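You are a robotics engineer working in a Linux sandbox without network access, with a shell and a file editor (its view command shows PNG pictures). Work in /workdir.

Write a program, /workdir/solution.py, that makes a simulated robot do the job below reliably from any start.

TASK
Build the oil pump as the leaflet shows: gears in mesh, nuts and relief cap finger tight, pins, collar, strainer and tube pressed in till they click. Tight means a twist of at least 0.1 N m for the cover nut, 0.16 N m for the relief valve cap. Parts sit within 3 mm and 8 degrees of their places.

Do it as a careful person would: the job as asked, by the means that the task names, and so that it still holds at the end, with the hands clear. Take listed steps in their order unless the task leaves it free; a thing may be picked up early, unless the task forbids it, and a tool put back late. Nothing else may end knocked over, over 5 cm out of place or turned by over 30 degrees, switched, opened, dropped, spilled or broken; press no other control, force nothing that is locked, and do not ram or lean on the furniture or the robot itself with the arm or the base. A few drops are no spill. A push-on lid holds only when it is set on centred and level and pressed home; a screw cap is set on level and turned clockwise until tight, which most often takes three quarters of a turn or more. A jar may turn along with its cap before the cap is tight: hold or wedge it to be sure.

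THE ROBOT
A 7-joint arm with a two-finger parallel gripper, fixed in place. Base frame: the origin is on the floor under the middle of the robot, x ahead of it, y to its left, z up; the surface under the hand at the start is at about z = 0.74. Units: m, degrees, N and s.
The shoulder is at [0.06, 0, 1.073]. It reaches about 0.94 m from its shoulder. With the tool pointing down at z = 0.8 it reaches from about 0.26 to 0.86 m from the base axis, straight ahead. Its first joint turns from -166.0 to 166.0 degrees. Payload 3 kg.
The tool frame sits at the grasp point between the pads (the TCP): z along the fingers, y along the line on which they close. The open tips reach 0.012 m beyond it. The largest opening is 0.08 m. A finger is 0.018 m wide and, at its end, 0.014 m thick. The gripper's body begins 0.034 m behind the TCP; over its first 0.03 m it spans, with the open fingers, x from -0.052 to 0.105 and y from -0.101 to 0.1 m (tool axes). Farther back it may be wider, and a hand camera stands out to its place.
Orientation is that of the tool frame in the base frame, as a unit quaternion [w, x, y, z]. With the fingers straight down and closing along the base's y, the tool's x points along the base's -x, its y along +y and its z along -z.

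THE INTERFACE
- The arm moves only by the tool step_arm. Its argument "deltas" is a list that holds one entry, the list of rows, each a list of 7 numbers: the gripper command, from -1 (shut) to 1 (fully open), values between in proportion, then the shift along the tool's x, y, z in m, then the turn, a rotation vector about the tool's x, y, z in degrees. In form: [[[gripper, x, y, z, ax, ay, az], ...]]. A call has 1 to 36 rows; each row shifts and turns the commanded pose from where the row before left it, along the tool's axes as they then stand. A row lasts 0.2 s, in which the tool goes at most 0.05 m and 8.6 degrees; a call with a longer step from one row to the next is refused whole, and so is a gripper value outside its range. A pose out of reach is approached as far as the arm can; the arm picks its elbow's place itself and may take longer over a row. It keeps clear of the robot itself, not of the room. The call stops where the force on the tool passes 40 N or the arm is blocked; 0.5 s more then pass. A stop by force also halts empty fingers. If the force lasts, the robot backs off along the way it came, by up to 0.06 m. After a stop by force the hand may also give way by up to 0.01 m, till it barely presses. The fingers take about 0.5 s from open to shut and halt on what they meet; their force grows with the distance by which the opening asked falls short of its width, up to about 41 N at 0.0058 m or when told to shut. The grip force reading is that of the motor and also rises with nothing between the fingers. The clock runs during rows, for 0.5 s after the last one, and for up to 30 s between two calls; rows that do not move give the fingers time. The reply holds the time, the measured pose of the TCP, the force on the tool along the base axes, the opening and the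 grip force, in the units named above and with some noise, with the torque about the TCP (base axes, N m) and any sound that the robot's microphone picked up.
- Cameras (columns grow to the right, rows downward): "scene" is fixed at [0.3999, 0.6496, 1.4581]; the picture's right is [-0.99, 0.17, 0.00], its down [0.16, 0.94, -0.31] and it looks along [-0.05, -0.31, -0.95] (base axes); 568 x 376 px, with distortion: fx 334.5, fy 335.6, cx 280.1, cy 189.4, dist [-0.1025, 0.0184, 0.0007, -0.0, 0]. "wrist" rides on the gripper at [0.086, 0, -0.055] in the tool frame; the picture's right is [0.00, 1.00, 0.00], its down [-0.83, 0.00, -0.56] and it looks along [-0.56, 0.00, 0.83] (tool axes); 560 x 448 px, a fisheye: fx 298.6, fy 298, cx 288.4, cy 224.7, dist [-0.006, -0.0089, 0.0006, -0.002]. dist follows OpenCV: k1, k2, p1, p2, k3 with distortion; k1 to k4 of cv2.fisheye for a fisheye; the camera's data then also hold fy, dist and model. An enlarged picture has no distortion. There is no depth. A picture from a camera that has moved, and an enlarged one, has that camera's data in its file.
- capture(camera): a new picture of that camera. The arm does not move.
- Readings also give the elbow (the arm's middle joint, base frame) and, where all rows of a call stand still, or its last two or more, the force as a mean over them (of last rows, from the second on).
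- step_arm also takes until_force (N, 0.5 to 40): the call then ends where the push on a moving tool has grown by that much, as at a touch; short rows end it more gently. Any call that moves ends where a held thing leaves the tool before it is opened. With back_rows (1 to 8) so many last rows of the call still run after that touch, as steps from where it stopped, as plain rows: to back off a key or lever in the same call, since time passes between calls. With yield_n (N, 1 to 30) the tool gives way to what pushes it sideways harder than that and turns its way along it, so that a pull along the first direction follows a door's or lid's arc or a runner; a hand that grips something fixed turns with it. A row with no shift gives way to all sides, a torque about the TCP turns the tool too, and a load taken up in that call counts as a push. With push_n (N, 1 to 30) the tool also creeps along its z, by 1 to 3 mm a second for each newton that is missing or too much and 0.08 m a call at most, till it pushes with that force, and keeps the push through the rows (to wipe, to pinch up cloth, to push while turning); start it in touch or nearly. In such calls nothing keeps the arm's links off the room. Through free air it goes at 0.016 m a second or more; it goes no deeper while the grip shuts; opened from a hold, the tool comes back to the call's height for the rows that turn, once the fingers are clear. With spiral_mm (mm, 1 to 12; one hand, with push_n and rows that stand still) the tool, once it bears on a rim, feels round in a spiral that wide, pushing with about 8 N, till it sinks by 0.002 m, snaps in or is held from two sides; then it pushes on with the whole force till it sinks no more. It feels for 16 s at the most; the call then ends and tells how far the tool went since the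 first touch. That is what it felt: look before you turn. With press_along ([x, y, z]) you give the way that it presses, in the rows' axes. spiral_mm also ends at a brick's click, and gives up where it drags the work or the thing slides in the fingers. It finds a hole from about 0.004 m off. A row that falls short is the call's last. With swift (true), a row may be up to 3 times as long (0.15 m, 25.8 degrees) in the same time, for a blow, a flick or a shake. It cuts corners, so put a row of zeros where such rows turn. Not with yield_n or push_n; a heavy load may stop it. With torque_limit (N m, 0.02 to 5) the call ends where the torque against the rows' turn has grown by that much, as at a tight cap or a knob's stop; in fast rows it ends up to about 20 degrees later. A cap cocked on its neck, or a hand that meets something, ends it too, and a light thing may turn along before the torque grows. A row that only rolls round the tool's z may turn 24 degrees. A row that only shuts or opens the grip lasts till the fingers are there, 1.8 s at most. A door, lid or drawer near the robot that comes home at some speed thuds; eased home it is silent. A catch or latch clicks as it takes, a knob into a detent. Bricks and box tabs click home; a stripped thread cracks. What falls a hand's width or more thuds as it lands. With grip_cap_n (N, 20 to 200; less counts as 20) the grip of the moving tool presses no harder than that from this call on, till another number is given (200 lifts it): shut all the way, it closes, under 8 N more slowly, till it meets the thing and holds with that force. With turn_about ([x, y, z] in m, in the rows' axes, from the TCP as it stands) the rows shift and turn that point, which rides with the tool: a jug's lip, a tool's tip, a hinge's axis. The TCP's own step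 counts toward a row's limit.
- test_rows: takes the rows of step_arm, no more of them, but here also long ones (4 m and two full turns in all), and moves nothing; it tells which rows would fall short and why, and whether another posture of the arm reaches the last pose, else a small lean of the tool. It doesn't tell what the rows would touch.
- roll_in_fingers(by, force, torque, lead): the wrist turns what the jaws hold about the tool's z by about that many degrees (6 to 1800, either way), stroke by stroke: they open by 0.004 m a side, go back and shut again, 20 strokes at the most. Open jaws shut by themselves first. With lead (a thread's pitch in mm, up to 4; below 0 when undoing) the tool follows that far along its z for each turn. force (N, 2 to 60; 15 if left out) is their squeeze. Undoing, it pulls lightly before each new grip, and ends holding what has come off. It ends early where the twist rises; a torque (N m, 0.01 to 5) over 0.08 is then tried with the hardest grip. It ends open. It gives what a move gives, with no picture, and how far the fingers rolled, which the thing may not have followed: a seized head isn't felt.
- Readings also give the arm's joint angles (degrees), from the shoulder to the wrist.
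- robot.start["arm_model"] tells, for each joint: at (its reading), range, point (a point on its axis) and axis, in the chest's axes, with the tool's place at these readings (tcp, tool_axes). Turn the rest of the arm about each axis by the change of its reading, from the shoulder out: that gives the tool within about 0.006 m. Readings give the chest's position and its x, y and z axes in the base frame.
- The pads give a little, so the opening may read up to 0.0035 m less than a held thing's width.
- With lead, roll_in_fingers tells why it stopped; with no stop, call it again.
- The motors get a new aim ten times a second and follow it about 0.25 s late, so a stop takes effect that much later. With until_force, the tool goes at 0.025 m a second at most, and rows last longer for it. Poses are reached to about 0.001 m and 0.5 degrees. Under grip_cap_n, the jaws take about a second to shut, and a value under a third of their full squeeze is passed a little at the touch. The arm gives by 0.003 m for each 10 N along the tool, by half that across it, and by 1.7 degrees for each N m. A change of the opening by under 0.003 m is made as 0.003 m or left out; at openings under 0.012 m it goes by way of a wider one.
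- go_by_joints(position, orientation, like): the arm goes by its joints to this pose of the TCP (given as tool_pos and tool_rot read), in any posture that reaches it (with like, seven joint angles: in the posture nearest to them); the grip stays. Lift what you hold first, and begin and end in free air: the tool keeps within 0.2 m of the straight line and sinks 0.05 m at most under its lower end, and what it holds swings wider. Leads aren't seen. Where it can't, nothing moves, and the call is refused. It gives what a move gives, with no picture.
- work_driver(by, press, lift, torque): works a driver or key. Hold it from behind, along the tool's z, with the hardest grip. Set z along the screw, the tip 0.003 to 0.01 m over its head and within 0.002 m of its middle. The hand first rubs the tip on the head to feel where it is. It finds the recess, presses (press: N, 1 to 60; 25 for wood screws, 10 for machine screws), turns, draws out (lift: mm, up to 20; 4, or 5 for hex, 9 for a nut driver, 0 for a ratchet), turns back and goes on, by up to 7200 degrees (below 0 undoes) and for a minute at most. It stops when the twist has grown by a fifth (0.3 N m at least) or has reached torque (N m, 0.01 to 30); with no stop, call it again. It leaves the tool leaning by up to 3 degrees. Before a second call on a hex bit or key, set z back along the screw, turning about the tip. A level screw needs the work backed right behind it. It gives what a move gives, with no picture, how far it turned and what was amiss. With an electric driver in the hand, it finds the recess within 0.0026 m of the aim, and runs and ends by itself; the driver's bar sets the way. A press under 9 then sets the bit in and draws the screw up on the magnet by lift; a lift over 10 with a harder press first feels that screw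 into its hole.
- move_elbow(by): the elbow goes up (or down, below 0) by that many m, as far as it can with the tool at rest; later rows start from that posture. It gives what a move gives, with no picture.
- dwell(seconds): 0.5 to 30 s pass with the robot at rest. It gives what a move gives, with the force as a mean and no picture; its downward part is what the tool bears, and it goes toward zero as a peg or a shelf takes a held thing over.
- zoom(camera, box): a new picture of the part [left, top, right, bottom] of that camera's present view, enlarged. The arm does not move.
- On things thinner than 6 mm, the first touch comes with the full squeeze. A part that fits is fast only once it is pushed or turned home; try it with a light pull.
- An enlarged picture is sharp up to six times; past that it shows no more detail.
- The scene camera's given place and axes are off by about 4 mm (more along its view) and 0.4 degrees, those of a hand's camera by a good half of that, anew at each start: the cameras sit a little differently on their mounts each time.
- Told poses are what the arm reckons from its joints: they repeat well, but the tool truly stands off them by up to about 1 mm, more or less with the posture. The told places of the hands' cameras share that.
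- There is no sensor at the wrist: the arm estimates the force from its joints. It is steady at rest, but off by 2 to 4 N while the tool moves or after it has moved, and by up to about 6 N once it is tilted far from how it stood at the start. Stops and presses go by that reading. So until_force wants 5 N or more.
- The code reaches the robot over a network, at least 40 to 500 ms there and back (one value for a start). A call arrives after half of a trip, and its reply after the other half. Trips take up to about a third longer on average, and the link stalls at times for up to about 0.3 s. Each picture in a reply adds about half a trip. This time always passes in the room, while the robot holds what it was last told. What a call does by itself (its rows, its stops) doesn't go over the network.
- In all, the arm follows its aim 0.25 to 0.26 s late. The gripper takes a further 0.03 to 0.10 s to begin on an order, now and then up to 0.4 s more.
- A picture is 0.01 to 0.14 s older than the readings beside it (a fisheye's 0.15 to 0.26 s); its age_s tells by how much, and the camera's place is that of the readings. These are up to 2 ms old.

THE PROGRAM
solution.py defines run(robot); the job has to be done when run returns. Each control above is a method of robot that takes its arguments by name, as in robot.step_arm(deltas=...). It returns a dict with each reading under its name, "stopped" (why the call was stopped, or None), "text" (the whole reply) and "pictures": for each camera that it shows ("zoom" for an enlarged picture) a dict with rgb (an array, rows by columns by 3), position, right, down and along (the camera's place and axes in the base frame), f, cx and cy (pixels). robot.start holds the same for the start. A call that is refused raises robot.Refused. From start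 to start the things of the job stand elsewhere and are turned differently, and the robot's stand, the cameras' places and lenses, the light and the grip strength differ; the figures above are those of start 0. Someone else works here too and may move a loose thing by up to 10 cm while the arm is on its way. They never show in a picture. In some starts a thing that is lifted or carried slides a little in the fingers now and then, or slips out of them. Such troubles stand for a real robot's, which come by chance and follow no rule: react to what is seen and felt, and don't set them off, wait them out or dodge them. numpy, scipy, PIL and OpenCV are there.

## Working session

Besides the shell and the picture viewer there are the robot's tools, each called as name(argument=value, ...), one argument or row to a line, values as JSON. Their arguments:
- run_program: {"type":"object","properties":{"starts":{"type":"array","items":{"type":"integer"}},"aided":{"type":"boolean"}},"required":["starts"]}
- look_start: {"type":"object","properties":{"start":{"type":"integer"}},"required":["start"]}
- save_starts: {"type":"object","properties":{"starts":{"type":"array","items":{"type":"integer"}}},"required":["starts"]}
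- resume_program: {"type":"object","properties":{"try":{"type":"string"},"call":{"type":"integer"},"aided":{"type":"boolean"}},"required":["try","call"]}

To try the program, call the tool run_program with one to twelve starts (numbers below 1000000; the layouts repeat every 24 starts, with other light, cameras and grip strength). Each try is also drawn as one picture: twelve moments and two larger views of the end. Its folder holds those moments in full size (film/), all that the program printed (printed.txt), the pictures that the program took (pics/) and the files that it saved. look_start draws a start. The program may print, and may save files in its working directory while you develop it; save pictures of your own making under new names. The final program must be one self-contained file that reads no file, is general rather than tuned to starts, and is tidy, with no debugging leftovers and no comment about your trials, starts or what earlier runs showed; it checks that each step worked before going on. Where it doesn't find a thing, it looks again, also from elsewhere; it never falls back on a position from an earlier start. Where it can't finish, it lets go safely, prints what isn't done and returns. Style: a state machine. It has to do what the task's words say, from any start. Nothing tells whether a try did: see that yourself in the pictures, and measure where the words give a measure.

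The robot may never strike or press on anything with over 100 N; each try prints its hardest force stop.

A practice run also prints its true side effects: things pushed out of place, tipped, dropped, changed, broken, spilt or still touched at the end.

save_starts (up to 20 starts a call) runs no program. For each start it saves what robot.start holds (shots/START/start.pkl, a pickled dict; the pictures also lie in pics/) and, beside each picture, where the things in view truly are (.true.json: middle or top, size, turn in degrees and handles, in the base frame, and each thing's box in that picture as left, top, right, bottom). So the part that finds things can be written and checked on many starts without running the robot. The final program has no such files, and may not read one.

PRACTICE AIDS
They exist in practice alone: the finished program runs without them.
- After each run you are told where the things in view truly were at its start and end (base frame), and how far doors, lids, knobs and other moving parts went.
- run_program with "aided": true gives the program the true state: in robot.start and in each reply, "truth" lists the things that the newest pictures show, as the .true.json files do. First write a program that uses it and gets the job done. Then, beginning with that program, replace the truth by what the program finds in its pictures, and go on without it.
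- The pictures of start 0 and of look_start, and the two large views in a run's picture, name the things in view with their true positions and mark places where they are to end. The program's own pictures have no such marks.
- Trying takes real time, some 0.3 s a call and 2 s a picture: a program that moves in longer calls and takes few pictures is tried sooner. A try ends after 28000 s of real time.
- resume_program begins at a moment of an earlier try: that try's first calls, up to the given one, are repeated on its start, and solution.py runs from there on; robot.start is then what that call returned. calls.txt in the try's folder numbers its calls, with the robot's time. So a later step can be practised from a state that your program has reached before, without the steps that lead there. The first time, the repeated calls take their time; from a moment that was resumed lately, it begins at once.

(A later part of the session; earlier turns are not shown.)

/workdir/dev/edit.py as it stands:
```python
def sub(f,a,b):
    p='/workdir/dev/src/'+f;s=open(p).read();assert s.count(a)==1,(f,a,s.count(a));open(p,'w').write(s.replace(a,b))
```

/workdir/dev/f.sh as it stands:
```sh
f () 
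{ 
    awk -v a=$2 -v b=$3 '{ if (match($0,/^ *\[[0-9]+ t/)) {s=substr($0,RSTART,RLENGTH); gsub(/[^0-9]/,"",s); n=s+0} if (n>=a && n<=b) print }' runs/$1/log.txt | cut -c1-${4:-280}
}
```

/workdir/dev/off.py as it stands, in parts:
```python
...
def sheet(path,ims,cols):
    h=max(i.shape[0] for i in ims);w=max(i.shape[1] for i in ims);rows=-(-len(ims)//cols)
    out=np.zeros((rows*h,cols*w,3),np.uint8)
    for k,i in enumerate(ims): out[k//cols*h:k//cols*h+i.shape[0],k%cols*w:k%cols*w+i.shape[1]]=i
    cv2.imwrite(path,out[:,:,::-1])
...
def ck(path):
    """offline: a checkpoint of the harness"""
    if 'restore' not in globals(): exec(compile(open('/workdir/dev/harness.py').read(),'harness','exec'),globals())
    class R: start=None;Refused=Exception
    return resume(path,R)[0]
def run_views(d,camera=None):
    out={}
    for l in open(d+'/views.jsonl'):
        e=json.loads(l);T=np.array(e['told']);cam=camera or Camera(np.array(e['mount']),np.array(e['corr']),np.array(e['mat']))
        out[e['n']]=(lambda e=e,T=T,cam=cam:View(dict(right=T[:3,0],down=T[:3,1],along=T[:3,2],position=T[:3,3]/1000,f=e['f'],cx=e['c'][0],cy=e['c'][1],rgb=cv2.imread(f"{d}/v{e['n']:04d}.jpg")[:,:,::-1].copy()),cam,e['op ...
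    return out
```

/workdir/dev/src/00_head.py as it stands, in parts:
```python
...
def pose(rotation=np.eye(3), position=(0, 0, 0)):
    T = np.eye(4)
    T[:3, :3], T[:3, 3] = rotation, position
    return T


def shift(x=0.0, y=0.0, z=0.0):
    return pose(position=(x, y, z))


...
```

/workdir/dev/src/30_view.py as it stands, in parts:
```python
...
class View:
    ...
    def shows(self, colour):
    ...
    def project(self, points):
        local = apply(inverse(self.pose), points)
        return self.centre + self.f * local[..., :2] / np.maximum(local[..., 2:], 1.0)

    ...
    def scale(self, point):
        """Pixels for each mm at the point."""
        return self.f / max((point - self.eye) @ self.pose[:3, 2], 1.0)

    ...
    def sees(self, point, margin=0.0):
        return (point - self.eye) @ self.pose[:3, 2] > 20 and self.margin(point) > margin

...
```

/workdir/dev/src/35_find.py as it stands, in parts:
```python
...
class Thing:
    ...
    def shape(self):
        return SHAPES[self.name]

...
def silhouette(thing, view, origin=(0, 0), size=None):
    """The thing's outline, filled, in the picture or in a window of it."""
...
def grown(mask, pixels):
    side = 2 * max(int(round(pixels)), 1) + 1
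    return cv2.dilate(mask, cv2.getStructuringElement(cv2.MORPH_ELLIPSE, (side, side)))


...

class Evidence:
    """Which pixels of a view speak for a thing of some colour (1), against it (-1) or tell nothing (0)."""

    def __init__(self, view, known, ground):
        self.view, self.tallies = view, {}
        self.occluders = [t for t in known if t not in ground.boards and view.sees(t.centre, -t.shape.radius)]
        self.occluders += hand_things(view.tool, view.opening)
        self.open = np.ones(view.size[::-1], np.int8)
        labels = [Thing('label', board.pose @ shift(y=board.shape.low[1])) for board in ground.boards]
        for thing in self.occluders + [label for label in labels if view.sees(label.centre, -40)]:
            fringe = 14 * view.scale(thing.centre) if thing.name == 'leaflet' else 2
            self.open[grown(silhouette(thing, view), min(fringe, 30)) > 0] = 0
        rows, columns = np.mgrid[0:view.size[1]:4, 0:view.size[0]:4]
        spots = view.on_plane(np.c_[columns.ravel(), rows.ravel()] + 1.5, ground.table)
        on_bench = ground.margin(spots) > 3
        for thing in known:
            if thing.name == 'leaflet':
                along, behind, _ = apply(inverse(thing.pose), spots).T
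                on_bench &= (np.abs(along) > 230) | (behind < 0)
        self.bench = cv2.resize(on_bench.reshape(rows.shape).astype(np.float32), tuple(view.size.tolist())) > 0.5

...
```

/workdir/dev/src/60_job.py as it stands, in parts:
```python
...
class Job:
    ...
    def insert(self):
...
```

```bash
cd /workdir; cat dev/src/57_hand.py dev/src/58_fit.py dev/src/45_space.py
```

```text
# ---------------------------------------------------------------- handling parts

class Hand:
    """Takes parts, measures how it holds them, and sets them down."""

    def __init__(self, place):
        self.place, self.arm = place, place.arm

    def sight(self, thing, stance):
        """The part as a close view from above the stance shows it; None if it is not there."""
        place = self.place
        place.hover(stance, 85 + thing.shape.radius / 2)
        view = place.snap(thing.centre, 2.4 * thing.shape.radius + 60)
        evidence = Evidence(view, place.things(but=thing), place.ground)
        seen = refine(thing, [evidence], place.ground)
        support = edge_support(seen.shape, seen.pose, [view], lambda _: evidence.hiders())
        return seen if max(seen.quality, support - 0.05) > 0.55 else None

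    def grasp(self, thing, stance):
        """Takes the part and lifts it a little; tells whether the fingers got it."""
        place, arm, hold = self.place, self.arm, stance.hold
        arm.asked = hold.clear
        over = raised(stance.tool, max(apply(thing.pose, thing.shape.hull)[:, 2].max() - stance.tool[2, 3], 0) + 22)
        arm.move(raised(stance.tool, max(arm.aim[2, 3] - stance.tool[2, 3], 50)))
        if not (arm.move(over, 20) and arm.move(stance.tool, 4, until_force=8)):
            arm.move(raised(arm.aim, 40))
            return False
        arm.set_opening(0)
        if not hold.width - 6 < arm.opening < hold.width + 3:
            self.let_go(hold.clear)
            return False
        place.loose.remove(thing)
        place.hold = Hold(hold.name, inverse(arm.tool) @ stance.tool @ hold.pose, hold.width, hold.clear)
        place.hold.pose[1, 3] = hold.pose[1, 3]
        arm.move(raised(arm.aim, 30), 15)
        return True

    def put_back(self, stance):
        """Lowers the part just taken till it bears on something, and lets go of it."""
        self.arm.move(stance.tool, 2, until_force=5)
        self.let_go(stance.hold.clear)

    def let_go(self, opening):
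        """Opens the fingers and draws them back."""
        arm = self.arm
        arm.set_opening(opening)
        self.place.hold = None
        arm.move(arm.aim @ shift(z=-45), 12)

    @property
    def lost_hold(self):
        return self.place.hold is not None and self.arm.opening < self.place.hold.width - 7

    def check_hold(self):
        if self.lost_hold:
            raise Trouble(f'the {self.place.hold.name} slipped out of the fingers')

    def inspect(self):
        """Measures how the part sits in the fingers; gives how well the picture bears that out, 0 to 1."""
        hold, shape = self.place.hold, SHAPES[self.place.hold.name]
        view = self.place.snap(apply(self.arm.tool @ hold.pose, shape.centre), 2.2 * shape.radius + 25)
        self.check_hold()
        hiders = [(thing.shape, thing.pose) for thing in hand_things(view.tool, view.opening)]
        before, axes, pivot = view.tool @ hold.pose, view.tool[:3, :3], apply(view.tool, [0, 0, PAD_MIDDLE])
        ragged, found = KINDS[hold.name].ragged, []
        freedom = (0.1, 1, 2, 0.1, 0.1, 1) if ragged else (2, 1, 2, 2, 8, 3)
        for play, swivel, handicap in ((2, 6, 0), (8, 24, 0.08)):
            ranges = (0, 0, play, 0, 0, 0) if ragged else (play, 0, play, 0, swivel, 0)
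            poses = nearby(before, pivot, ranges, (0.7, 1, 0.7, 1, 2, 1), axes)
            T = poses[search(shape, poses, [view], 0.3, lambda _: hiders).argmax()]
            T = fit(shape, T, [view], (1.2, 0.8, 0.5, 0.4), freedom, axes, lambda _: hiders)
            found.append((edge_support(shape, T, [view], lambda _: hiders) - handicap, T))
        support, T = max(found, key=lambda pair: pair[0])
        if hold.name == 'sprocket':
            T = right_way_round(Thing(hold.name, T), [view], lambda _: hiders).pose

        # One picture tells distance poorly, so a small change along the line of sight is mostly left out.
        was, now = apply(before, shape.centre), apply(T, shape.centre)
        ray = unit(now - view.eye)
        doubt = 1 / (1 + (np.linalg.norm(now - was) / 1.6) ** 4)
        hold.pose = inverse(view.tool) @ shift(*-doubt * np.dot(now - was, ray) * ray) @ T
        return support

    def put_away(self, around, stand=False, overturned=False):
        """Sets the held part on a free spot near a point: as upright as may be, or else as it is held."""
        place, planner, hold = self.place, self.place.planner, self.place.hold

        def best_stance(spots):
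            attitude = righted(hold, overturned) if stand else None
            if attitude is not None:
                for stance in planner.set_downs(hold, attitude, spots, self.arm.joints, 10 if overturned else 0.5):
                    return stance
            return planner.lay_down(hold, self.arm.tool @ hold.pose, spots, self.arm.joints)

        place.space.fill(place.things())
        spots = planner.free_spots(np.r_[around[:2], place.ground.table])
        stance = best_stance(spots)
        if stance:
            place.hover(stance, 25)
            before = hold.pose
            self.inspect()
            if np.abs(apply(before, SHAPES[hold.name].hull) - apply(hold.pose, SHAPES[hold.name].hull)).max() > 1:
                chosen = (stance.tool @ before)[:3, 3]
                stance = best_stance(sorted(spots, key=lambda spot: np.linalg.norm(spot - chosen)))
        if not stance:
            raise Trouble(f'there is no room to set the {hold.name} down')
        self.set_down(stance)

    def set_down(self, stance):
        """Lowers the held part onto the bench and leaves it there."""
        place, arm, hold = self.place, self.arm, self.place.hold
        place.hover(stance, 15)
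        self.check_hold()
        beyond = np.clip(-place.space.rise(stance.tool, hold.width, hold.width + 12), 0, 1.3)
        if arm.move(raised(stance.tool, 4), 8, until_force=8):
            arm.move(raised(stance.tool, -beyond), 1, until_force=5)
        thing = Thing(hold.name, arm.tool @ hold.pose)
        self.let_go(hold.width + 12)
        place.loose.append(place.ground.settle(thing) if lean_of(upright(thing)) < 45 else place.ground.lower(thing))


# ---------------------------------------------------------------- fitting parts

FINGERTIPS = 12.0   # how far they reach beyond the TCP
FIRM = 33.0         # a push that takes any press fit home


class Fitter:
    """Brings the held part onto its seat, makes it fast, and measures where it sits."""

    def __init__(self, place):
        self.place, self.arm = place, place.arm

    def fitted(self, name):
        return next(part for part in self.place.fitted if part.name == name)

    def goals(self, seat):
        """The poses in which the part may end, as (cost, pose)."""
        if seat.name == 'drive gear':
            yaws = 18 - heading(self.fitted('idler gear').pose[:3, 0]) + np.arange(0, 360, 36)
        elif seat.name == 'sprocket':
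            yaws = heading(self.fitted('drive gear').pose[:3, 0]) + np.arange(0, 360, 90)
        else:
            yaws = [0] if seat.name == 'cover' else range(0, 360, 15)
        return [(0, self.place.body.pose @ shift(*seat.at, seat.home) @ turn(Z, yaw)) for yaw in yaws]

    def hover(self, seat, gap):
        """Holds the part that far over its seat's entry; tells whether it can be fitted as it is held."""
        place = self.place
        place.space.fill(place.things())
        for stance in place.planner.places(place.hold, self.goals(seat), self.arm.joints, seat.spare)[:1]:
            place.hover(stance, seat.entry + gap - self.height(stance.tool))
            return True
        return False

    def height(self, tool=None):
        """The held part's height in the body's frame."""
        tool = self.arm.tool if tool is None else tool
        return (inverse(self.place.body.pose) @ tool @ self.place.hold.pose)[2, 3]

    def find_square(self):
        """Measures how the square of the drive shaft is turned."""
        place, shaft, square = self.place, self.fitted('drive gear'), SHAPES['square']
        T = place.body.pose @ shaft.pose
        view = place.snap(apply(T, square.centre), 50)
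        hiders = place.hiders(view, but='drive gear')
        poses = nearby(T, T[:3, 3], (1, 1, 0, 0, 0, 45), (0.5, 0.5, 1, 1, 1, 2))
        T = poses[search(square, poses, [view], 0.3, lambda _: hiders).argmax()]
        T = fit(square, T, [view], (1, 0.6, 0.4), (1, 1, 1, 0.01, 0.01, 10), occluders=lambda _: hiders)
        shaft.pose = pose((inverse(place.body.pose) @ T)[:3, :3], shaft.pose[:3, 3])

    def insert(self, seat):
        """Lowers the held part as far as the fingers can follow it; gives its height then."""
        place, arm, hold = self.place, self.arm, self.place.hold
        now = arm.tool @ hold.pose
        goal = min((T for _, T in self.goals(seat)), key=lambda T: np.linalg.norm(rotation_vector(T @ inverse(now))))
        home = goal @ inverse(hold.pose)
        lowest = np.clip(place.space.rise(home, hold.width + 6), -1.5, seat.spare)
        if seat.thread:
            lowest = seat.spare - 2

        def lower():
            arm.move(raised(arm.aim, min(self.height(home) + lowest - self.height(arm.aim), 0)), 2, until_force=6)

        expect(arm.move(raised(home, seat.entry + 4 - seat.home), 8, rest=1, until_force=8),
               f'the {seat.name} met something over its seat')
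        lower()
        for remedy in (lambda: arm.feel_for_hole(20 if seat.clicks else 8), self.wiggle):
            if self.height() > seat.held_to + 1.5:
                remedy()
                lower()
        arm.move(arm.tool)
        if self.height() > seat.held_to + 1.5:
            arm.move(raised(arm.aim, seat.entry + 12 - self.height()), 4)
            raise Trouble(f'the {seat.name} does not go onto its seat')
        return self.height()

    def wiggle(self):
        """Twists the held part to and fro under a light push."""
        axis, pushed = (self.arm.tool @ self.place.hold.pose)[:3, 3], raised(self.arm.tool, -2)
        angles = 10 * np.sin(np.radians(np.arange(0, 361, 20)))
        self.arm.follow([about(axis, turn(Z, angle)) @ pushed for angle in angles])

    def over(self, seat, height):
        """The tool straight down on the seat's axis, turned as it is now."""
        attitude = tool_down(heading(self.arm.aim[:3, 0]))
        return pose(attitude[:3, :3], apply(self.place.body.pose, [*seat.at, height]))

    def press(self, seat, height):
        """Presses on the part with the shut fingertips, harder and harder, till it clicks."""
        arm, clicks = self.arm, self.arm.clicks
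        touch = self.over(seat, height + SHAPES[seat.name].high[2] + FINGERTIPS)
        arm.move(raised(touch, 15))
        arm.set_opening(0)
        arm.move(raised(touch, 6), rest=2)
        idle = arm.force[2]
        arm.move(raised(touch, -3), 2, until_force=6)
        for _ in range(16):
            lack = FIRM - (arm.force[2] - max(min(idle, 2), -2))
            if arm.clicks > clicks or lack < 1 or not arm.move(raised(arm.aim, -np.clip(lack / 4, 0.8, 3)), rest=1):
                break
        arm.move(raised(touch, 4), 8)
        arm.move(raised(touch, 25))
        arm.set_opening(50)

    def screw(self, seat, height):
        """Turns the nut or cap down from that height; tells whether it came up tight twice running."""
        arm, thread = self.arm, seat.thread
        arm.set_opening(1.16 * BANDS[seat.name][0].width + 6)
        grip = self.over(seat, height + thread.grip)
        arm.move(raised(grip, max(arm.aim[2, 3] - grip[2, 3], 0)))
        expect(arm.move(grip, 4, until_force=8), f'the fingers met something beside the {seat.name}')
        left, stops = 360 * (height - seat.home) / thread.pitch + 540, 0
        while left > 0 and stops < 2:
            squeeze = 60 if stops or height < seat.home + 1 else 18
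            rolled, resisted = arm.roll(200 if stops else np.clip(left, 200, 1800), squeeze, thread)
            left, stops = left - max(rolled, 120), stops + 1 if resisted else 0
        arm.move(raised(arm.aim, 40), 12)
        return stops == 2

    def measure(self, seat, view):
        """The part on its seat's axis, in the body's frame, with how well the view bears it out as its quality."""
        place, shape, period = self.place, SHAPES[seat.name], KINDS[seat.name].period % 360
        hiders, found = place.hiders(view), []

        def fitted(T, freedom):
            return fit(shape, T, [view], (1.2, 0.8, 0.5), freedom, occluders=lambda _: hiders)

        def support(T):
            return edge_support(shape, T, [view], lambda _: hiders)

        for height in np.arange(seat.held_to - 4 if seat.hidden else seat.home, seat.entry + 4, 7):
            T = place.body.pose @ shift(*seat.at, height)
            poses = nearby(T, T[:3, 3], (0, 0, 4, 0, 0, period / 2), (1, 1, 0.7, 1, 1, 30 / shape.radius))
            T = poses[search(shape, poses, [view], 0.4, lambda _: hiders).argmax()]
            found.append(fitted(T, (0.2, 0.2, 3, 0.01, 0.01, 10)))
        T = max(found, key=support)
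        askew = fitted(T, (1, 1, 0.3, 2, 2, 10))
        return Thing(seat.name, inverse(place.body.pose) @ T, max(support(T), support(askew)))

    def examine(self, seat):
        """Measures the part on its seat, from further sides as long as it doesn't show plainly at home."""
        place, shape = self.place, SHAPES[seat.name]
        centre, size = apply(place.body.pose @ shift(*seat.at, seat.home), shape.centre), 2.2 * shape.radius + 40
        further = place.looks_round(centre, 190 + shape.radius, size, () if seat.hidden else (70, -70), (60,))
        found = []
        for view in itertools.chain([place.snap(centre, size)], further):
            found.append(self.measure(seat, view))
            if found[-1].quality > 0.6 and found[-1].pose[2, 3] < seat.highest:
                return found[-1]
        return max(found, key=lambda part: part.quality)


# ---------------------------------------------------------------- free space

def box_points(x0, x1, y0, y1, z0, z1, spacing):
    """Points on the faces of a box."""
    ticks = [np.linspace(a, b, int(np.ceil((b - a) / spacing)) + 1) for a, b in ((x0, x1), (y0, y1), (z0, z1))]
    grid = np.stack(np.meshgrid(*ticks), -1).reshape(-1, 3)
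    return grid[np.any((grid == grid.min(0)) | (grid == grid.max(0)), axis=1)]


def tube_points(radius, z0, z1, spacing):
    ring = radius * circle_points(np.arange(0, 360, np.degrees(spacing / radius)))
    return np.vstack([np.c_[ring, np.full(len(ring), z)] for z in np.arange(z0, z1 + 1, spacing)])


PAD_MIDDLE = 2.8  # along the tool's z
FINGER = np.vstack([box_points(-9, 9, 0, 14.5, -6.2, 12, 3), box_points(-10, 10, 9, 22, -14, -6, 3.4),
                    box_points(-11, 11, 11, 28, -36, -14, 4.4)])
HAND = np.vstack([box_points(-23, 23, -101, 101, -60, -35, 9), box_points(-32, 32, -101, 101, -104, -60, 11),
                  box_points(-53, -26, -16, 16, -90, -48, 9), box_points(32, 88, -15, 15, -85, -60, 10),
                  apply(shift(86, 0, -55) @ turn(Y, -34), box_points(-12, 12, -15, 15, -24, 1, 9)),
                  tube_points(46, -160, -100, 12), tube_points(58, -260, -164, 16)])
BALL = unit(np.array([d for d in itertools.product((-1, 0, 1), (-1, 0, 1), (-1, 0)) if any(d)], float))
TIGHT, WIDE, LOOSE = 2, 8, 25  # sideways gaps to keep: for fingers, for the hand, and on the way


def finger_points(opening):
    one = FINGER + [0, opening / 2, 0]
    return np.vstack([one, one * [1, -1, 1]])


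class Space:
    """Height maps of the bench with all that is on it, widened by each gap.

    unknown is the height that has to be allowed for things not yet found.
    """

    def __init__(self, ground, kinematics, unknown=0):
        self.ground, self.kinematics = ground, kinematics
        self.corner = ground.outline.min(0) - 200
        self.bare = np.full(np.ceil(np.ptp(ground.outline, axis=0) + 400).astype(int)[::-1], 150, np.uint8)
        middle = ground.outline.mean(0)
        known = ground.outline + 70 * unit(ground.outline - middle)
        front = np.argsort(np.linalg.norm(known, axis=1))[:2]
        across = unit(known[front].mean(0) - middle)
        known = cv2.convexHull(np.vstack([known, known[front] + 900 * across]).astype(np.float32))
        cv2.fillConvexPoly(self.bare, np.round(known - self.corner).astype(np.int32), unknown)
        self.patches, self.things, self.maps = {}, None, {}

    def fill(self, things):
        """Draws the maps with these things in them."""
        if things == self.things:
            return
        self.things = list(things)
        self.maps = {gap: self.bare.copy() for gap in (TIGHT, WIDE, LOOSE)}
        for thing in things:
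            key = (thing.name, thing.pose.round(1).tobytes())
            if key not in self.patches:
                low, heights = height_patch(thing, [*self.corner, self.ground.table], LOOSE + 4)
                self.patches[key] = {gap: (low, grown(heights, gap)) for gap in self.maps}
            for gap, chart in self.maps.items():
                stamp(chart, *self.patches[key][gap])

    def top(self, points, gap):
        cells = np.clip((points[..., :2] - self.corner + 0.5).astype(int), 0, np.array(self.bare.shape[::-1]) - 1)
        return self.ground.table + self.maps[gap][cells[..., 1], cells[..., 0]]

    def depth(self, points, gap):
        """How far the points would have to rise to be clear; below 0 if they are."""
        return float(np.max(self.top(points, gap) - points[:, 2]))

    def rise(self, tool, *openings):
        """How far the hand would have to rise from that pose to work there with these openings."""
        fingers = apply(tool, np.vstack([finger_points(opening) for opening in openings]))
        return max(self.depth(fingers, TIGHT) + 1, self.depth(apply(tool, HAND), WIDE) + 3)

    def link_depth(self, joints):
        _, points, axes = self.kinematics.forward(joints)
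        elbow, wrist = points[3], points[4]
        centres = [elbow + s * (wrist - elbow) for s in (0, 0.25, 0.5, 0.75, 1)]
        centres += [centre + side * axes[5] for centre in centres[3:] for side in (-65, 65)]
        return self.depth((np.array(centres)[:, None] + 58 * BALL).reshape(-1, 3), LOOSE) + 8

    def travel_rise(self, tool, opening, load):
        """How far the hand, with the load's points (tool frame), would have to rise to be free to travel."""
        points = np.vstack([finger_points(opening)[::7], HAND[::3], load])
        return self.depth(apply(tool, points), LOOSE) + 25
```

```bash
cd /workdir; cat dev/t_survey.py; cat dev/drops.py; cat dev/sumlog.py; python3 dev/sumlog.py 029_start107 | cut -c1-230 | head -40; python3 dev/sumlog.py 029_start82 | cut -c1-230 | head -50
```

```text
"""replays the survey of saved runs: python3 t_survey.py 026_start34 ..."""
exec(open('/workdir/dev/off.py').read())
def truths(d,upto):
    tr=[]
    for l in open(d+'/views.jsonl'):
        e=json.loads(l)
        if e['n']>upto: break
        t=e['truth'];t=t['things'] if isinstance(t,dict) and t else t
        for u in t:
            if 'centre' in u and not any(u['name']==o['name'] and np.allclose(u['centre'],o['centre'],atol=.01) for o in tr): tr.append(u)
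    return tr
for r in sys.argv[1:]:
    d='/workdir/runs/'+r;t0=time.time();job=ck(sorted(glob.glob(d+'/ck_*.pkl'))[0]);p=job.place
    end=int(next(l for l in open(d+'/log.txt') if 'survey ->' in l).split()[0][1:])
    V=run_views(d,job.arm.camera);V=[V[k]() for k in sorted(V) if k<=end]
    pad=next(k for k,v in enumerate(V) if v.opening<50);over,tiles=V[:3],V[pad+1:]
    old=[t for t in p.furniture if t.name in BOARDS];p.furniture=[t for t in p.furniture if t.name not in BOARDS];p.loose=[];p.ground.lay([])
    both=[p.find_boards(n,over,tiles) for n in itertools.permutations(BOARDS)];boards=max(both,key=lambda b:sum(x.quality for x in b));t1=time.time()
    s=' '.join(f"{b.name} q{b.quality:.2f} moved {np.linalg.norm(b.centre-o.centre):.0f}" for b in boards for o in old if o.name==b.name)+f' ({[round(sum(x.quality for x in b),2) for b in both]})'
    p.furniture+=boards;p.ground.lay(boards+[p.body])
    p.loose=F=detect(ALL,tiles,p.things(),p.ground);F+=detect(p.missing(ALL),tiles,p.things(),p.ground);miss=list(ALL);tr=truths(d,end)
    for t in F:
        miss.remove(t.name);c=[u for u in tr if NAME.get(u['name'])==t.name]
        u=min(c,key=lambda u:np.linalg.norm(1000*np.array(u['centre'])-t.centre)) if c else None
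        tilt=angle_between(t.axis,Z)
        if u is not None:
            e=np.linalg.norm(1000*np.array(u['centre'])+[0,0,1]-t.centre);dt=min(abs(tilt-u['tilt']),abs(180-tilt-u['tilt']) if KINDS[t.name].reversible else 999)
            if t.name=='plunger': dt=min(dt,abs(180-tilt-u['tilt']))
            if e>2.7 or dt>6 or t.quality<.62: s+=f' [{t.name} q{t.quality:.2f} d{e:.1f} tilt {tilt:.0f}/{u["tilt"]}]'
        elif t.quality<.62 or t.name=='tube': s+=f' ({t.name} q{t.quality:.2f} tilt {tilt:.0f})'
    print(r,f'{t1-t0:.0f}+{time.time()-t1:.0f}s','missing',miss,s,flush=True)

# ---- dev: drops each part once on the pump
for _s in SEATS[6:10]: _s.home,_s.held_to,_s.thread=60.4,61.5,None
SEATS[12].home,SEATS[12].held_to,SEATS[12].thread=53.2,54.3,None
DROPPED=set();DROP_STEPS=globals().get('DROP_STEPS',[0,1,2,3,4,6,8,10,11,12,13,14,15,16])
def true_thing(spy,name,fitted):
    N={'dowel pin':'pin','idler spindle':'spindle','idler gear':'idler gear','drive gear':'drive gear','pump cover':'cover','cover nut':'nut','relief plunger':'plunger','relief spring':'spring','relief valve cap':'cap','drive sprocket':'sprocket','retaining collar':'collar','outlet tube':'tube','pickup strainer':'strainer'}
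    tr=spy.truth['things'] if isinstance(spy.truth,dict) and spy.truth else spy.truth
    return [t for t in tr if N.get(t['name'])==name and all(np.linalg.norm(1000*np.array(t['centre'])-f.centre)>6 for f in fitted if f.name==name)]
_align=Job.align
def align(self):
    place,arm=self.place,self.arm;k=len(place.fitted)
    rng=np.random.default_rng(int(abs(place.body.pose[0,3])*1000)+k);new=k not in DROPPED;DROPPED.add(k)
    if k in DROP_STEPS and new and rng.random()<0.42:
        self.fitter.hover(self.seat,85)
        while True:
            at=rng.uniform(-1,1,2)*[66,80]
            if place.space.top(apply(place.body.pose,[*at,0]),TIGHT)>place.ground.table+10 and np.hypot(*(at-self.seat.at))>16: break
        T=shift(*(apply(place.body.pose,[*at,0])-arm.aim[:3,3])[:2])@arm.aim
        T=raised(T,place.space.travel_rise(T,arm.opening,place.hold.load)+8+rng.uniform(0,25))
        arm.move(raised(arm.aim,max(T[2,3]-arm.aim[2,3],0)));arm.move(T);arm.set_opening(place.hold.width+12);arm.rest(1);arm.set_opening(0)
        log('NOTE dropped',self.seat.name,'over',at);checkpoint(self,arm.robot,f'drop{k}')
        raise Trouble('dropped')
    return _align(self)
Job.align=align
_fop=find_on_pump
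def find_on_pump(name,views,pump,ground):
    t0=time.process_time();r=_fop(name,views,pump,ground);spy=JOB[0].arm.robot;known=JOB[0].place.things()
    tr=true_thing(spy,name,known)
    log('NOTE on pump',show(r),'in body',apply(inverse(pump[0].pose),r.centre).round(),f'cpu {time.process_time()-t0:.0f}','views',[v.n for v in views],'truth',[(np.round(1000*np.array(t['centre'])).tolist(),t['tilt']) for t in tr])
    for v in views[:2]: overlay('pump',v,[r],[(t.shape,t.pose) for t in pump])
    return r
JOB=[]
_adv=Job.advance
def advance(self,state):
    JOB[:]=[self];return _adv(self,state)
Job.advance=advance
import sys,re,glob
def nums(s): return [float(x) for x in re.findall(r'-?\d+\.?\d*(?:e-?\d+)?',s)]
for pat in sys.argv[1:]:
  for d in sorted(glob.glob(f'/workdir/runs/{pat}*')):
    print('==',d.split('/')[-1]);last='';times=[]
    for l in open(d+'/log.txt'):
        l=l.rstrip()
        m=re.match(r'\[(\d+) t(\d+)\] (.*)',l)
        if m: last=f'[{m[1]} t{m[2]}]'
        if m and 'check -> CHOOSE' in l: times.append(int(m[2]))
        out=None
        if any(k in l for k in('TROUBLE','CRASH','REFUSED','Traceback','  File','Error','END fitted','-> SEARCH','search ->','-> FINISH','SHIFT','NOTE')): out=l[:230]
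        elif 'missing [' in l and 'missing []' not in l: out=l
        elif 'passed its limit' in l or 'left the tool' in l or 'blocked' in l or 'thud' in l or 'short' in l or 'crack' in l: out=re.sub(r" \{.*?\} p "," p ",l)[:230]
        elif "'spiral_mm'" in l and "'push_n': 8" in l: out=last+' spiral '+l[l.index('} p')+2:][:45]
        elif l.startswith(' measure'):
            v=nums(l[l.index(' q '):l.index('yaw')])
            if (v[0]<0.7 or abs(v[3]-v[4])>1.2) and 'plunger' not in l: out=last+l[:150]
        elif l.startswith(' inspect'):
            v=nums(l[l.index('support'):l.index('centre in')])
            if v[0]<0.65 or max(map(abs,v[1:4]))>1.5 or max(map(abs,v[4:7]))>4: out=last+re.sub(r'(\d\.\d\d)\d+',r'\1',l[:l.index('centre in')]+l[l.index('lean'):])[:200]
        elif l.startswith(' body'):
            v=nums(l)
            if 'False' in l or v[-1]<0.65 or max(map(abs,v[:3]))>1: out=last+l
        elif l.startswith(' inserted'):
            v=nums(l)
            if max(map(abs,v[1:3]))>1: out=last+l
        if out: print(out)
    print('step times',[b-a for a,b in zip([0]+times,times)])
== 029_start107
[117 t190] step 1 choose -> APPROACH cpu 0.4 pin q0.71 at [289.2 646.2 756.6] lean 81.4 SHIFT joints [ 71.  50.  -0.  91.  -0.  39. -50.]
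[141 t222] inspect pin support 0.84 moved [ 1.73 -0.04  0.34] turned [0.01 6.51 0.04] lean 83.7 truth [240. 494. 776.] yaw 56.0 tilt 89 {'foot_top_z': [0.76, 0.78]}
[148 t231] inspect pin support 0.96 moved [-1.66  0.29  0.05] turned [-0.42 -5.26 -1.34] lean 5.8 truth [241. 494. 776.] yaw 136.0 tilt 6 {'foot_top_z': [0.76, 0.78]}
   [196 t293.2] step_arm 2 p [257.  812.2 794.7] F [ 0.8 -1.1  1.8] M [ 0.07 -0.01 -0.07] w 0.0 g 23 stopped in row 2: the held thing left the tool; the commanded pose is now the measured one
[198 t294] grasp TROUBLE the spindle slipped out of the fingers
[200 t297] step 2 recover -> SEARCH cpu 0.0
[207 t307] step 2 search -> CHOOSE cpu 1.8
   [243 t353.6] go_by_joints  p [398.1 642.6 885. ] F [ 3.8 -3.6  1.8] M [ 0.19 -0.02 -0.12] w 0.0 g 24 the held thing left the tool; the commanded pose is now the measured one
[243 t354] align TROUBLE the arm was stopped on its way
[245 t356] step 2 recover -> SEARCH cpu 0.0
[252 t364] step 2 search -> CHOOSE cpu 1.2
[252 t364] step 2 choose -> APPROACH cpu 0.2 spindle q0.87 at [357.8 702.3 750.1] lean 90.4 SHIFT joints [ 71.  68.  -3.  55. -10.  62. -64.]
   [265 t384.8] go_by_joints  p [260.4 598.9 829.4] F [ 0.6 -0.1  1.3] M [ 0.01 -0.01 -0.11] w 0.0 g 16 the held thing left the tool; the commanded pose is now the measured one
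[265 t385] set_down TROUBLE the arm was stopped on its way
[267 t387] step 2 recover -> SEARCH cpu 0.0
[274 t396] step 2 search -> CHOOSE cpu 1.0
   [282 t413.6] step_arm 2 p [285.2 543.2 787. ] F [ 0.1 -2.7  1.6] M [ 0.15 -0.09  0.06] w 0.0 g 22 stopped in row 2: the held thing left the tool; the commanded pose is now the measured one
[284 t415] grasp TROUBLE the spindle slipped out of the fingers
[286 t417] step 2 recover -> SEARCH cpu 0.0
[293 t425] step 2 search -> CHOOSE cpu 0.9
[382 t540] inspect drive gear support 0.12 moved [ 2.69 -0.14 -1.67] turned [-0.18  5.9   0.23] lean 5.6 truth [341. 784. 785.] yaw -170.0 tilt 0 {'foot_top_z': [0.74, 0.83]}
[392 t555] step 4 grasp -> SEARCH cpu 0.5
[399 t564] step 4 search -> CHOOSE cpu 10.4
[439 t627] spiral p [430.8 582.6 811.8] F [ 0.8 -2.5  7.1] M [ 
[439 t627] inserted drive gear to 8.5 at [-0.85 -1.24]
   [458 t670.5] step_arm 2 p [488.9 254.6 799.7] F [ 1.  -0.8  1.3] M [ 0.18 -0.02 -0.14] w 0.0 g 22 stopped in row 2: the held thing left the tool; the commanded pose is now the measured one
[460 t672] grasp TROUBLE the cover slipped out of the fingers
[462 t674] step 5 recover -> SEARCH cpu 0.0
[469 t682] step 5 search -> CHOOSE cpu 5.0
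[592 t1150] inspect nut support 0.94 moved [0.44 0.01 2.11] turned [ 0.01 -0.27 -0.04] lean 0.2 truth [385. 580. 826.] yaw -149.0 tilt 1 {'foot_top_z': [0.82, 0.83]}
[651 t1370] spiral p [501.5 612.7 820.7] F [-0.4 -3.9 10.3] M [ 
[659 t1388] insert TROUBLE the nut does not go onto its seat
[661 t1391] inspect nut support 0.84 moved [0.26 0.03 2.49] turned [-0.02  1.03  0.04] lean 0.6 truth [500. 614. 826.] yaw -134.0 tilt 1 {'foot_top_z': [0.82, 0.83]}
[668 t1398] spiral p [501.6 612.7 823.3] F [-1.  -5.1  7.9] M [ 
   [676 t1413.6] step_arm 5 p [501.4 612.4 841.6] F [ 0.  -1.6  1.4] M [ 0.08 -0.26 -0.04] w 0.0 g 21 stopped in row 5: the held thing left the tool; the commanded pose is now the measured one
[676 t1414] insert TROUBLE the nut does not go onto its seat
[678 t1416] step 9 recover -> SEARCH cpu 0.0
[703 t1451] step 9 search -> CHECK cpu 6.6
      missing ['nut']
== 029_start82
[74 t134] step 0 grasp -> SEARCH cpu 0.0
[82 t150] step 0 search -> CHOOSE cpu 0.8
[131 t218] step 1 choose -> APPROACH cpu 0.4 pin q0.72 at [329.7 279.8 747.5] lean 89.7 SHIFT joints [ 46.  21.  -0. 155.   0.   4. -24.]
   [260 t399.7] step_arm 2 p [384.4 406.  809.1] F [ 0.1 -0.1 -0.6] M [0.08 0.15 0.07] w 0.0 g 0 stopped in row 2: the force on the tool passed its limit at 40 N (the readings are from af {'heard': 'snap'}
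[748 t1652] measure spring q 0.60 [-25.13  68.04  35.46] home 36 yaw 0.7 truth [461. 374. 791.] yaw -14.0 tilt 0 {'foot_top_z': [0.776, 0.806]}
[791 t1708] spiral p [459.2 373.9 814.3] F [ 0.7 -0.5  5.2] M [0
[816 t1855] inspect sprocket support 0.47 moved [ 0.18 -0.03  0.35] turned [ -0.63  -0.29 -99.82] lean 0.2 truth [417. 427. 860.] yaw -134.0 tilt 0 {'foot_top_z': [0.85, 0.86]}
[836 t1883] inspect collar support 0.85 moved [-0.1  -0.26 -0.2 ] turned [ 0.14  4.22 -0.13] lean 37.9 truth [700. 348. 781.] yaw 74.0 tilt 38 {'foot_top_z': [0.76, 0.79]}
[953 t2042] step 16 approach -> SEARCH cpu 0.3
[960 t2051] step 16 search -> CHOOSE cpu 5.3
[1017 t2134] step 17 choose -> FINISH cpu 0.0
END fitted 17 real 3723 cpu 111
step times [218, 104, 82, 37, 68, 307, 194, 195, 180, 199, 35, 35, 187, 36, 77, 83, 97]
```

```bash
cd /workdir; . dev/f.sh; f 029_start107 630 720 220; cat dev/src/25_seats.py
```

```text
[632 t1347] step 9 set_down -> CHOOSE cpu 0.5 
[632 t1347] step 9 choose -> APPROACH cpu 0.0 nut q1.00 at [614.9 215.2 748.6] lean 0.2 FIT joints [ 21.  38.  -0. 115.  -0.  27.  -9.]
 sight nut q1.00 at [614.9 215.2 748.6] lean 0.2 -> nut q0.93 at [615.1 215.8 748.6] lean 0.5 truth [615. 216. 746.] yaw 180.0 tilt 0 {'foot_top_z': [0.74, 0.752]}
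[636 t1352] step 9 approach -> GRASP cpu 0.3 
 inspect nut support 0.8790016541972682 moved [0.06 0.04 0.07] turned [0.08 0.57 0.19] centre in tool [-0.29  0.09  8.76] world [614.77 215.91 778.72] lean 0.2 truth [615. 216. 776.] yaw 180.0 tilt 0 {'foot_top_z': [0.77
[643 t1360] step 9 grasp -> ALIGN cpu 0.4 
 body True [ 0.44 -0.2   0.  ] -0.02 support 0.77
 inspect nut support 0.8459791150659095 moved [0.62 0.01 1.  ] turned [-0.12  0.02 -0.01] centre in tool [0.33 0.1  9.75] world [501.13 612.67 831.12] lean 0.0 truth [501. 613. 827.] yaw -134.0 tilt 0 {'foot_top_z': [0.8
[651 t1370] step 9 align -> INSERT cpu 0.8 
   [653 t1374.0] step_arm 8 {'until_force': 6} p [501.6 612.8 820.8] F [ 0.7 -2.6  3. ] M [ 0.27 -0.12 -0.12] w 12.5 g 30 stopped in row 8: the force on the tool changed by as much as was asked; the commanded pos 
   [654 t1379.0] step_arm 8 {'push_n': 8, 'spiral_mm': 3, 'press_along': [0.00035016843101531837, 0.00280735033551138, 0.9999959980750739]} p [501.5 612.7 820.7] F [-0.4 -3.9 10.3] M [ 0.39 -0.1  -0.12] w 12.5 g 30 stopp
   [655 t1380.3] step_arm 2 {'until_force': 6} p [501.5 612.7 820.7] F [ 1.5 -2.8  2.7] M [ 0.39 -0.1  -0.13] w 12.5 g 30 stopped in row 2: the force on the tool changed by as much as was asked; the commanded pos 
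[659 t1388] insert TROUBLE the nut does not go onto its seat
[661 t1391] step 9 recover -> ALIGN cpu 0.0 
 body True [-0.19 -0.08  0.  ] 0.01 support 0.75
 inspect nut support 0.8415702170223287 moved [0.26 0.03 2.49] turned [-0.02  1.03  0.04] centre in tool [ 0.58  0.14 12.25] world [500.43 613.49 829.92] lean 0.6 truth [500. 614. 826.] yaw -134.0 tilt 1 {'foot_top_z': [
[668 t1398] step 9 align -> INSERT cpu 0.7 
   [670 t1401.5] step_arm 8 {'until_force': 6} p [501.6 613.5 829.3] F [ 0.1 -2.6  2.5] M [ 0.16 -0.25  0.05] w 12.1 g 30 stopped in row 6: the force on the tool changed by as much as was asked; the commanded pos 
   [671 t1404.3] step_arm 8 {'push_n': 8, 'spiral_mm': 3, 'press_along': [0.02033467485702182, 0.003177292946409657, 0.9997881804702395]} p [501.6 612.7 823.3] F [-1.  -5.1  7.9] M [ 0.31 -0.12 -0.14] w 12.1 g 30 stopped
   [672 t1405.7] step_arm 2 {'until_force': 6} p [501.6 612.7 823.3] F [-0.2 -3.   2.7] M [ 0.31 -0.1  -0.14] w 12.1 g 30 stopped in row 2: the force on the tool changed by as much as was asked; the commanded pos 
   [676 t1413.6] step_arm 5 {} p [501.4 612.4 841.6] F [ 0.  -1.6  1.4] M [ 0.08 -0.26 -0.04] w 0.0 g 21 stopped in row 5: the held thing left the tool; the commanded pose is now the measured one 
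[676 t1414] insert TROUBLE the nut does not go onto its seat
[678 t1416] step 9 recover -> SEARCH cpu 0.0 
[703 t1451] step 9 search -> CHECK cpu 6.6 
      sprocket q0.65 at [647.1 127.6 751.5] lean 0.5
      tube q0.74 at [559.7 400.2 762.3] lean 93.2
      strainer q0.74 at [400.4 383.4 763.1] lean 76.1
      plunger q0.77 at [182.5 755.7 761.8] lean 0.2
      spring q0.85 at [359.7 444.3 757.3] lean 0.3
      cap q0.89 at [269.  385.9 754.9] lean 0.2
      collar q0.77 at [707.1 212.6 748.8] lean 0.1
      missing ['nut']
 measure nut q 0.84 [ 51.88 -29.68  63.1 ] home 53.8 yaw -6.1 truth [501. 613. 807.] yaw -140.0 tilt 0 {'foot_top_z': [0.801, 0.813]}
 measure nut q 0.90 [ 52.07 -30.05  61.33] home 53.8 yaw -5.6 truth [501. 613. 807.] yaw -140.0 tilt 0 {'foot_top_z': [0.801, 0.813]}
 measure nut q 0.90 [ 52.02 -30.14  62.05] home 53.8 yaw -5.6 truth [501. 613. 807.] yaw -140.0 tilt 0 {'foot_top_z': [0.801, 0.813]}
[711 t1467] step 9 check -> SCREW cpu 1.0 
   [715 t1544.2] roll_in_fingers  {'by': 1800.0, 'force': 18, 'torque': 0.15, 'lead': 1.25} p [501.6 613.3 813.3] F [ 0.1 -1.7  0.9] M [ 0.23  0.01 -0.08] w 23.7 g 0  {'fingers rolled': 1230.0, 'strokes': 8}
   [716 t1617.0] roll_in_fingers  {'by': 1477.890939896714, 'force': 18, 'torque': 0.15, 'lead': 1.25} p [502.3 612.8 809.7] F [-0.4 -1.7  0.9] M [ 0.17 -0.1  -0.13] w 21.7 g 0 the twist at the wrist rose to the torque a
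   [717 t1628.9] roll_in_fingers  {'by': 200.0, 'force': 60, 'torque': 0.15, 'lead': 1.25} p [502.2 612.9 809.7] F [ 0.1 -2.6  1.7] M [ 0.39  0.06 -0.06] w 21.5 g 0 the twist at the wrist rose to the torque asked for {'f
[718 t1630] step 9 screw -> CHECK cpu 0.3 
 measure nut q 0.94 [ 52.4  -30.2   53.74] home 53.8 yaw -15.1 truth [501. 613. 800.] yaw -150.0 tilt 0 {'foot_top_z': [0.794, 0.806]}
[720 t1632] step 10 check -> CHOOSE cpu 0.3 
[720 t1632] step 10 choose -> APPROACH cpu 0.1 plunger q0.77 at [182.5 755.7 761.8] lean 0.2 FIT joints [81. 63. -0. 63. -0. 54.  5.]
 sight plunger q0.77 at [182.5 755.7 761.8] lean 0.2 -> plunger q0.93 at [183.  755.4 761.8] lean 0.3 truth [183. 754. 759.] yaw 135.0 tilt 0 {'foot_top_z': [0.748, 0.77]}


@dataclass
class Thread:
    pitch: float
    torque: float   # in N m, with a margin over what counts as tight
    grip: float     # height of the TCP over the part's foot while it is turned


@dataclass
class Seat:
    """A step of the leaflet: the part, and where and how it goes in. Heights are its origin's in the body's frame."""
    name: str
    at: tuple
    home: float
    entry: float    # where it first meets its hole or its stud
    held_to: float  # how far down it has to be brought, at the least, before the hand may let go
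    bite: float     # how much of it the pads take
    clicks: bool = False
    thread: Thread = None
    hidden: bool = False

    @property
    def spare(self):
        return self.held_to - self.home

    @property
    def drops_in(self):
        return not (self.clicks or self.thread)

    @property
    def highest(self):
        """The greatest measured height at which the part counts as home."""
        return self.home + (4 if KINDS[self.name].ragged else 2)


SEATS = [
    *[Seat('pin', at, 34, FACE, 38, 10, clicks=True) for at in DOWELS],
    Seat('spindle', IDLER, 6, FLOOR, 10, 12, clicks=True),
    Seat('idler gear', IDLER, FLOOR, 56, 34, 9),
    Seat('drive gear', DRIVE, 7.7, 33, 10, 21),
    Seat('cover', (0, 0), 43.8, 98, 45, 11),
    *[Seat('nut', at, 53.8, STUD_TOP, 60.5, 9, thread=Thread(1.25, 0.15, 15)) for at in STUDS],
    Seat('plunger', RELIEF, 14, NECK_TOP, 50, 10, hidden=True),
    Seat('spring', RELIEF, 36, NECK_TOP, 48, 11),
    Seat('cap', RELIEF, 48, 66, 53.3, 14, thread=Thread(1.5, 0.25, 21)),
    Seat('sprocket', DRIVE, 71.2, 98, 74, 9.5),
    Seat('collar', DRIVE, 88, 98, 90, 9, clicks=True),
    Seat('tube', OUTLET, 28, FACE, 31, 18, clicks=True),
    Seat('strainer', INLET, 28, FACE, 31, 14, clicks=True),
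]
```

```bash
cd /workdir; cp -r dev/src dev/src_029
python3 - <<'E'
import sys;sys.path.insert(0,'/workdir/dev')
from edit import sub
sub('/workdir/dev/src/35_find.py','''        labels = [Thing('label', board.pose @ shift(y=board.shape.low[1])) for board in ground.boards]
        for thing in self.occluders + [label for label in labels if view.sees(label.centre, -40)]:
            fringe = 14 * view.scale(thing.centre) if thing.name == 'leaflet' else 2
            self.open[grown(silhouette(thing, view), min(fringe, 30)) > 0] = 0
''','''        for thing in self.occluders:
            fringe = 14 * view.scale(thing.centre) if thing.name == 'leaflet' else 2
            self.open[grown(silhouette(thing, view), min(fringe, 30)) > 0] = 0
        for label in (Thing('label', board.pose @ shift(y=board.shape.low[1])) for board in ground.boards):
            if view.sees(label.centre, -40):
                self.open[bare_label(label, view)] = 0
''')
sub('/workdir/dev/src/35_find.py','''class Evidence:
''','''def bare_label(label, view):
    """The pixels that show a board's label, lettering and all, and not something that lies on it."""
    gap = min(3.5 * view.scale(label.centre), 25)
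    blue = grown(view.shows('blue') * silhouette(label, view), gap)
    return grown(1 - grown(1 - blue, gap), 2) > 0


class Evidence:
''')
E
cat > /tmp/t9.py <<'E'
exec(open('/workdir/dev/off.py').read())
ims=[]
def labs(d,ks=None,most=3):
    job=ck(sorted(glob.glob(d+'/ck_*.pkl'))[0]);p=job.place
    V=run_views(d,job.arm.camera);n=0
    for k in ks or [k for k in sorted(V) if 29<k<=66]:
        v=V[k]()
        for b in p.ground.boards:
            l=Thing('label',b.pose@shift(y=b.shape.low[1]))
            if v.sees(l.centre,20) and (ks or n<most):
                n+=1;m=bare_label(l,v);c=v.project(l.centre);r=48*v.scale(l.centre);s=130/(2*r)
                im=v.rgb.copy();im2=im.copy();im2[m]=(255,255,0);im2[~m&v.shows('grey')]=(255,0,0)
                ims.append(np.vstack([cv2.warpAffine(i,np.array([[s,0,-s*(c[0]-r)],[0,s,-s*(c[1]-r)]]),(130,130)) for i in (im,im2)]))
labs('/workdir/runs/029_start78',[140,143,146,149])
for d in sorted(glob.glob('/workdir/runs/02[89]_*')): labs(d,most=2)
sheet('/tmp/m.png',ims,10)
E
cd /tmp; python3 t9.py
```

```text
Traceback (most recent call last):
  File "<stdin>", line 3, in <module>
  File "/workdir/dev/edit.py", line 2, in sub
    p='/workdir/dev/src/'+f;s=open(p).read();assert s.count(a)==1,(f,a,s.count(a));open(p,'w').write(s.replace(a,b))
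                              ~~~~^^^
FileNotFoundError: [Errno 2] No such file or directory: '/workdir/dev/src//workdir/dev/src/35_find.py'
Traceback (most recent call last):
  File "/tmp/t9.py", line 14, in <module>
    labs('/workdir/runs/029_start78',[140,143,146,149])
    ~~~~^^^^^^^^^^^^^^^^^^^^^^^^^^^^^^^^^^^^^^^^^^^^^^^
  File "/tmp/t9.py", line 11, in labs
    n+=1;m=bare_label(l,v);c=v.project(l.centre);r=48*v.scale(l.centre);s=130/(2*r)
           ^^^^^^^^^^
NameError: name 'bare_label' is not defined
```

View /tmp/m.png

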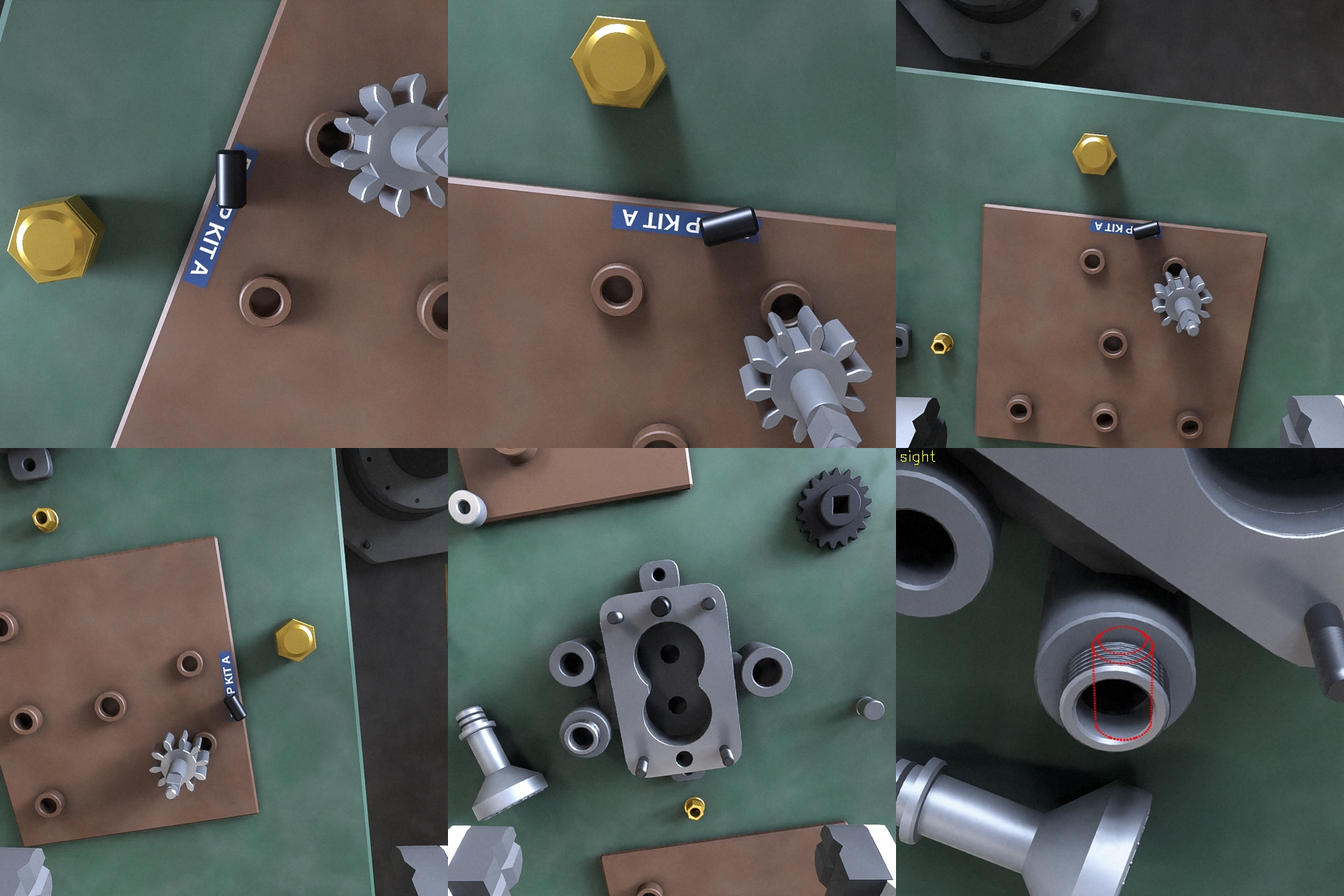

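```bash
cd /workdir; python3 - <<'E'
import sys;sys.path.insert(0,'/workdir/dev')
from edit import sub
sub('35_find.py','''        labels = [Thing('label', board.pose @ shift(y=board.shape.low[1])) for board in ground.boards]
        for thing in self.occluders + [label for label in labels if view.sees(label.centre, -40)]:
            fringe = 14 * view.scale(thing.centre) if thing.name == 'leaflet' else 2
            self.open[grown(silhouette(thing, view), min(fringe, 30)) > 0] = 0
''','''        for thing in self.occluders:
            fringe = 14 * view.scale(thing.centre) if thing.name == 'leaflet' else 2
            self.open[grown(silhouette(thing, view), min(fringe, 30)) > 0] = 0
        for label in (Thing('label', board.pose @ shift(y=board.shape.low[1])) for board in ground.boards):
            if view.sees(label.centre, -40):
                self.open[bare_label(label, view)] = 0
''')
sub('35_find.py','''class Evidence:
''','''def bare_label(label, view):
    """The pixels that show a board's label, lettering and all, and not something that lies on it."""
    gap = min(3.5 * view.scale(label.centre), 25)
    blue = grown(view.shows('blue') * silhouette(label, view), gap)
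    return grown(1 - grown(1 - blue, gap), 2) > 0


class Evidence:
''')
E
cd /tmp; python3 t9.py
```

```text
(no output)
```

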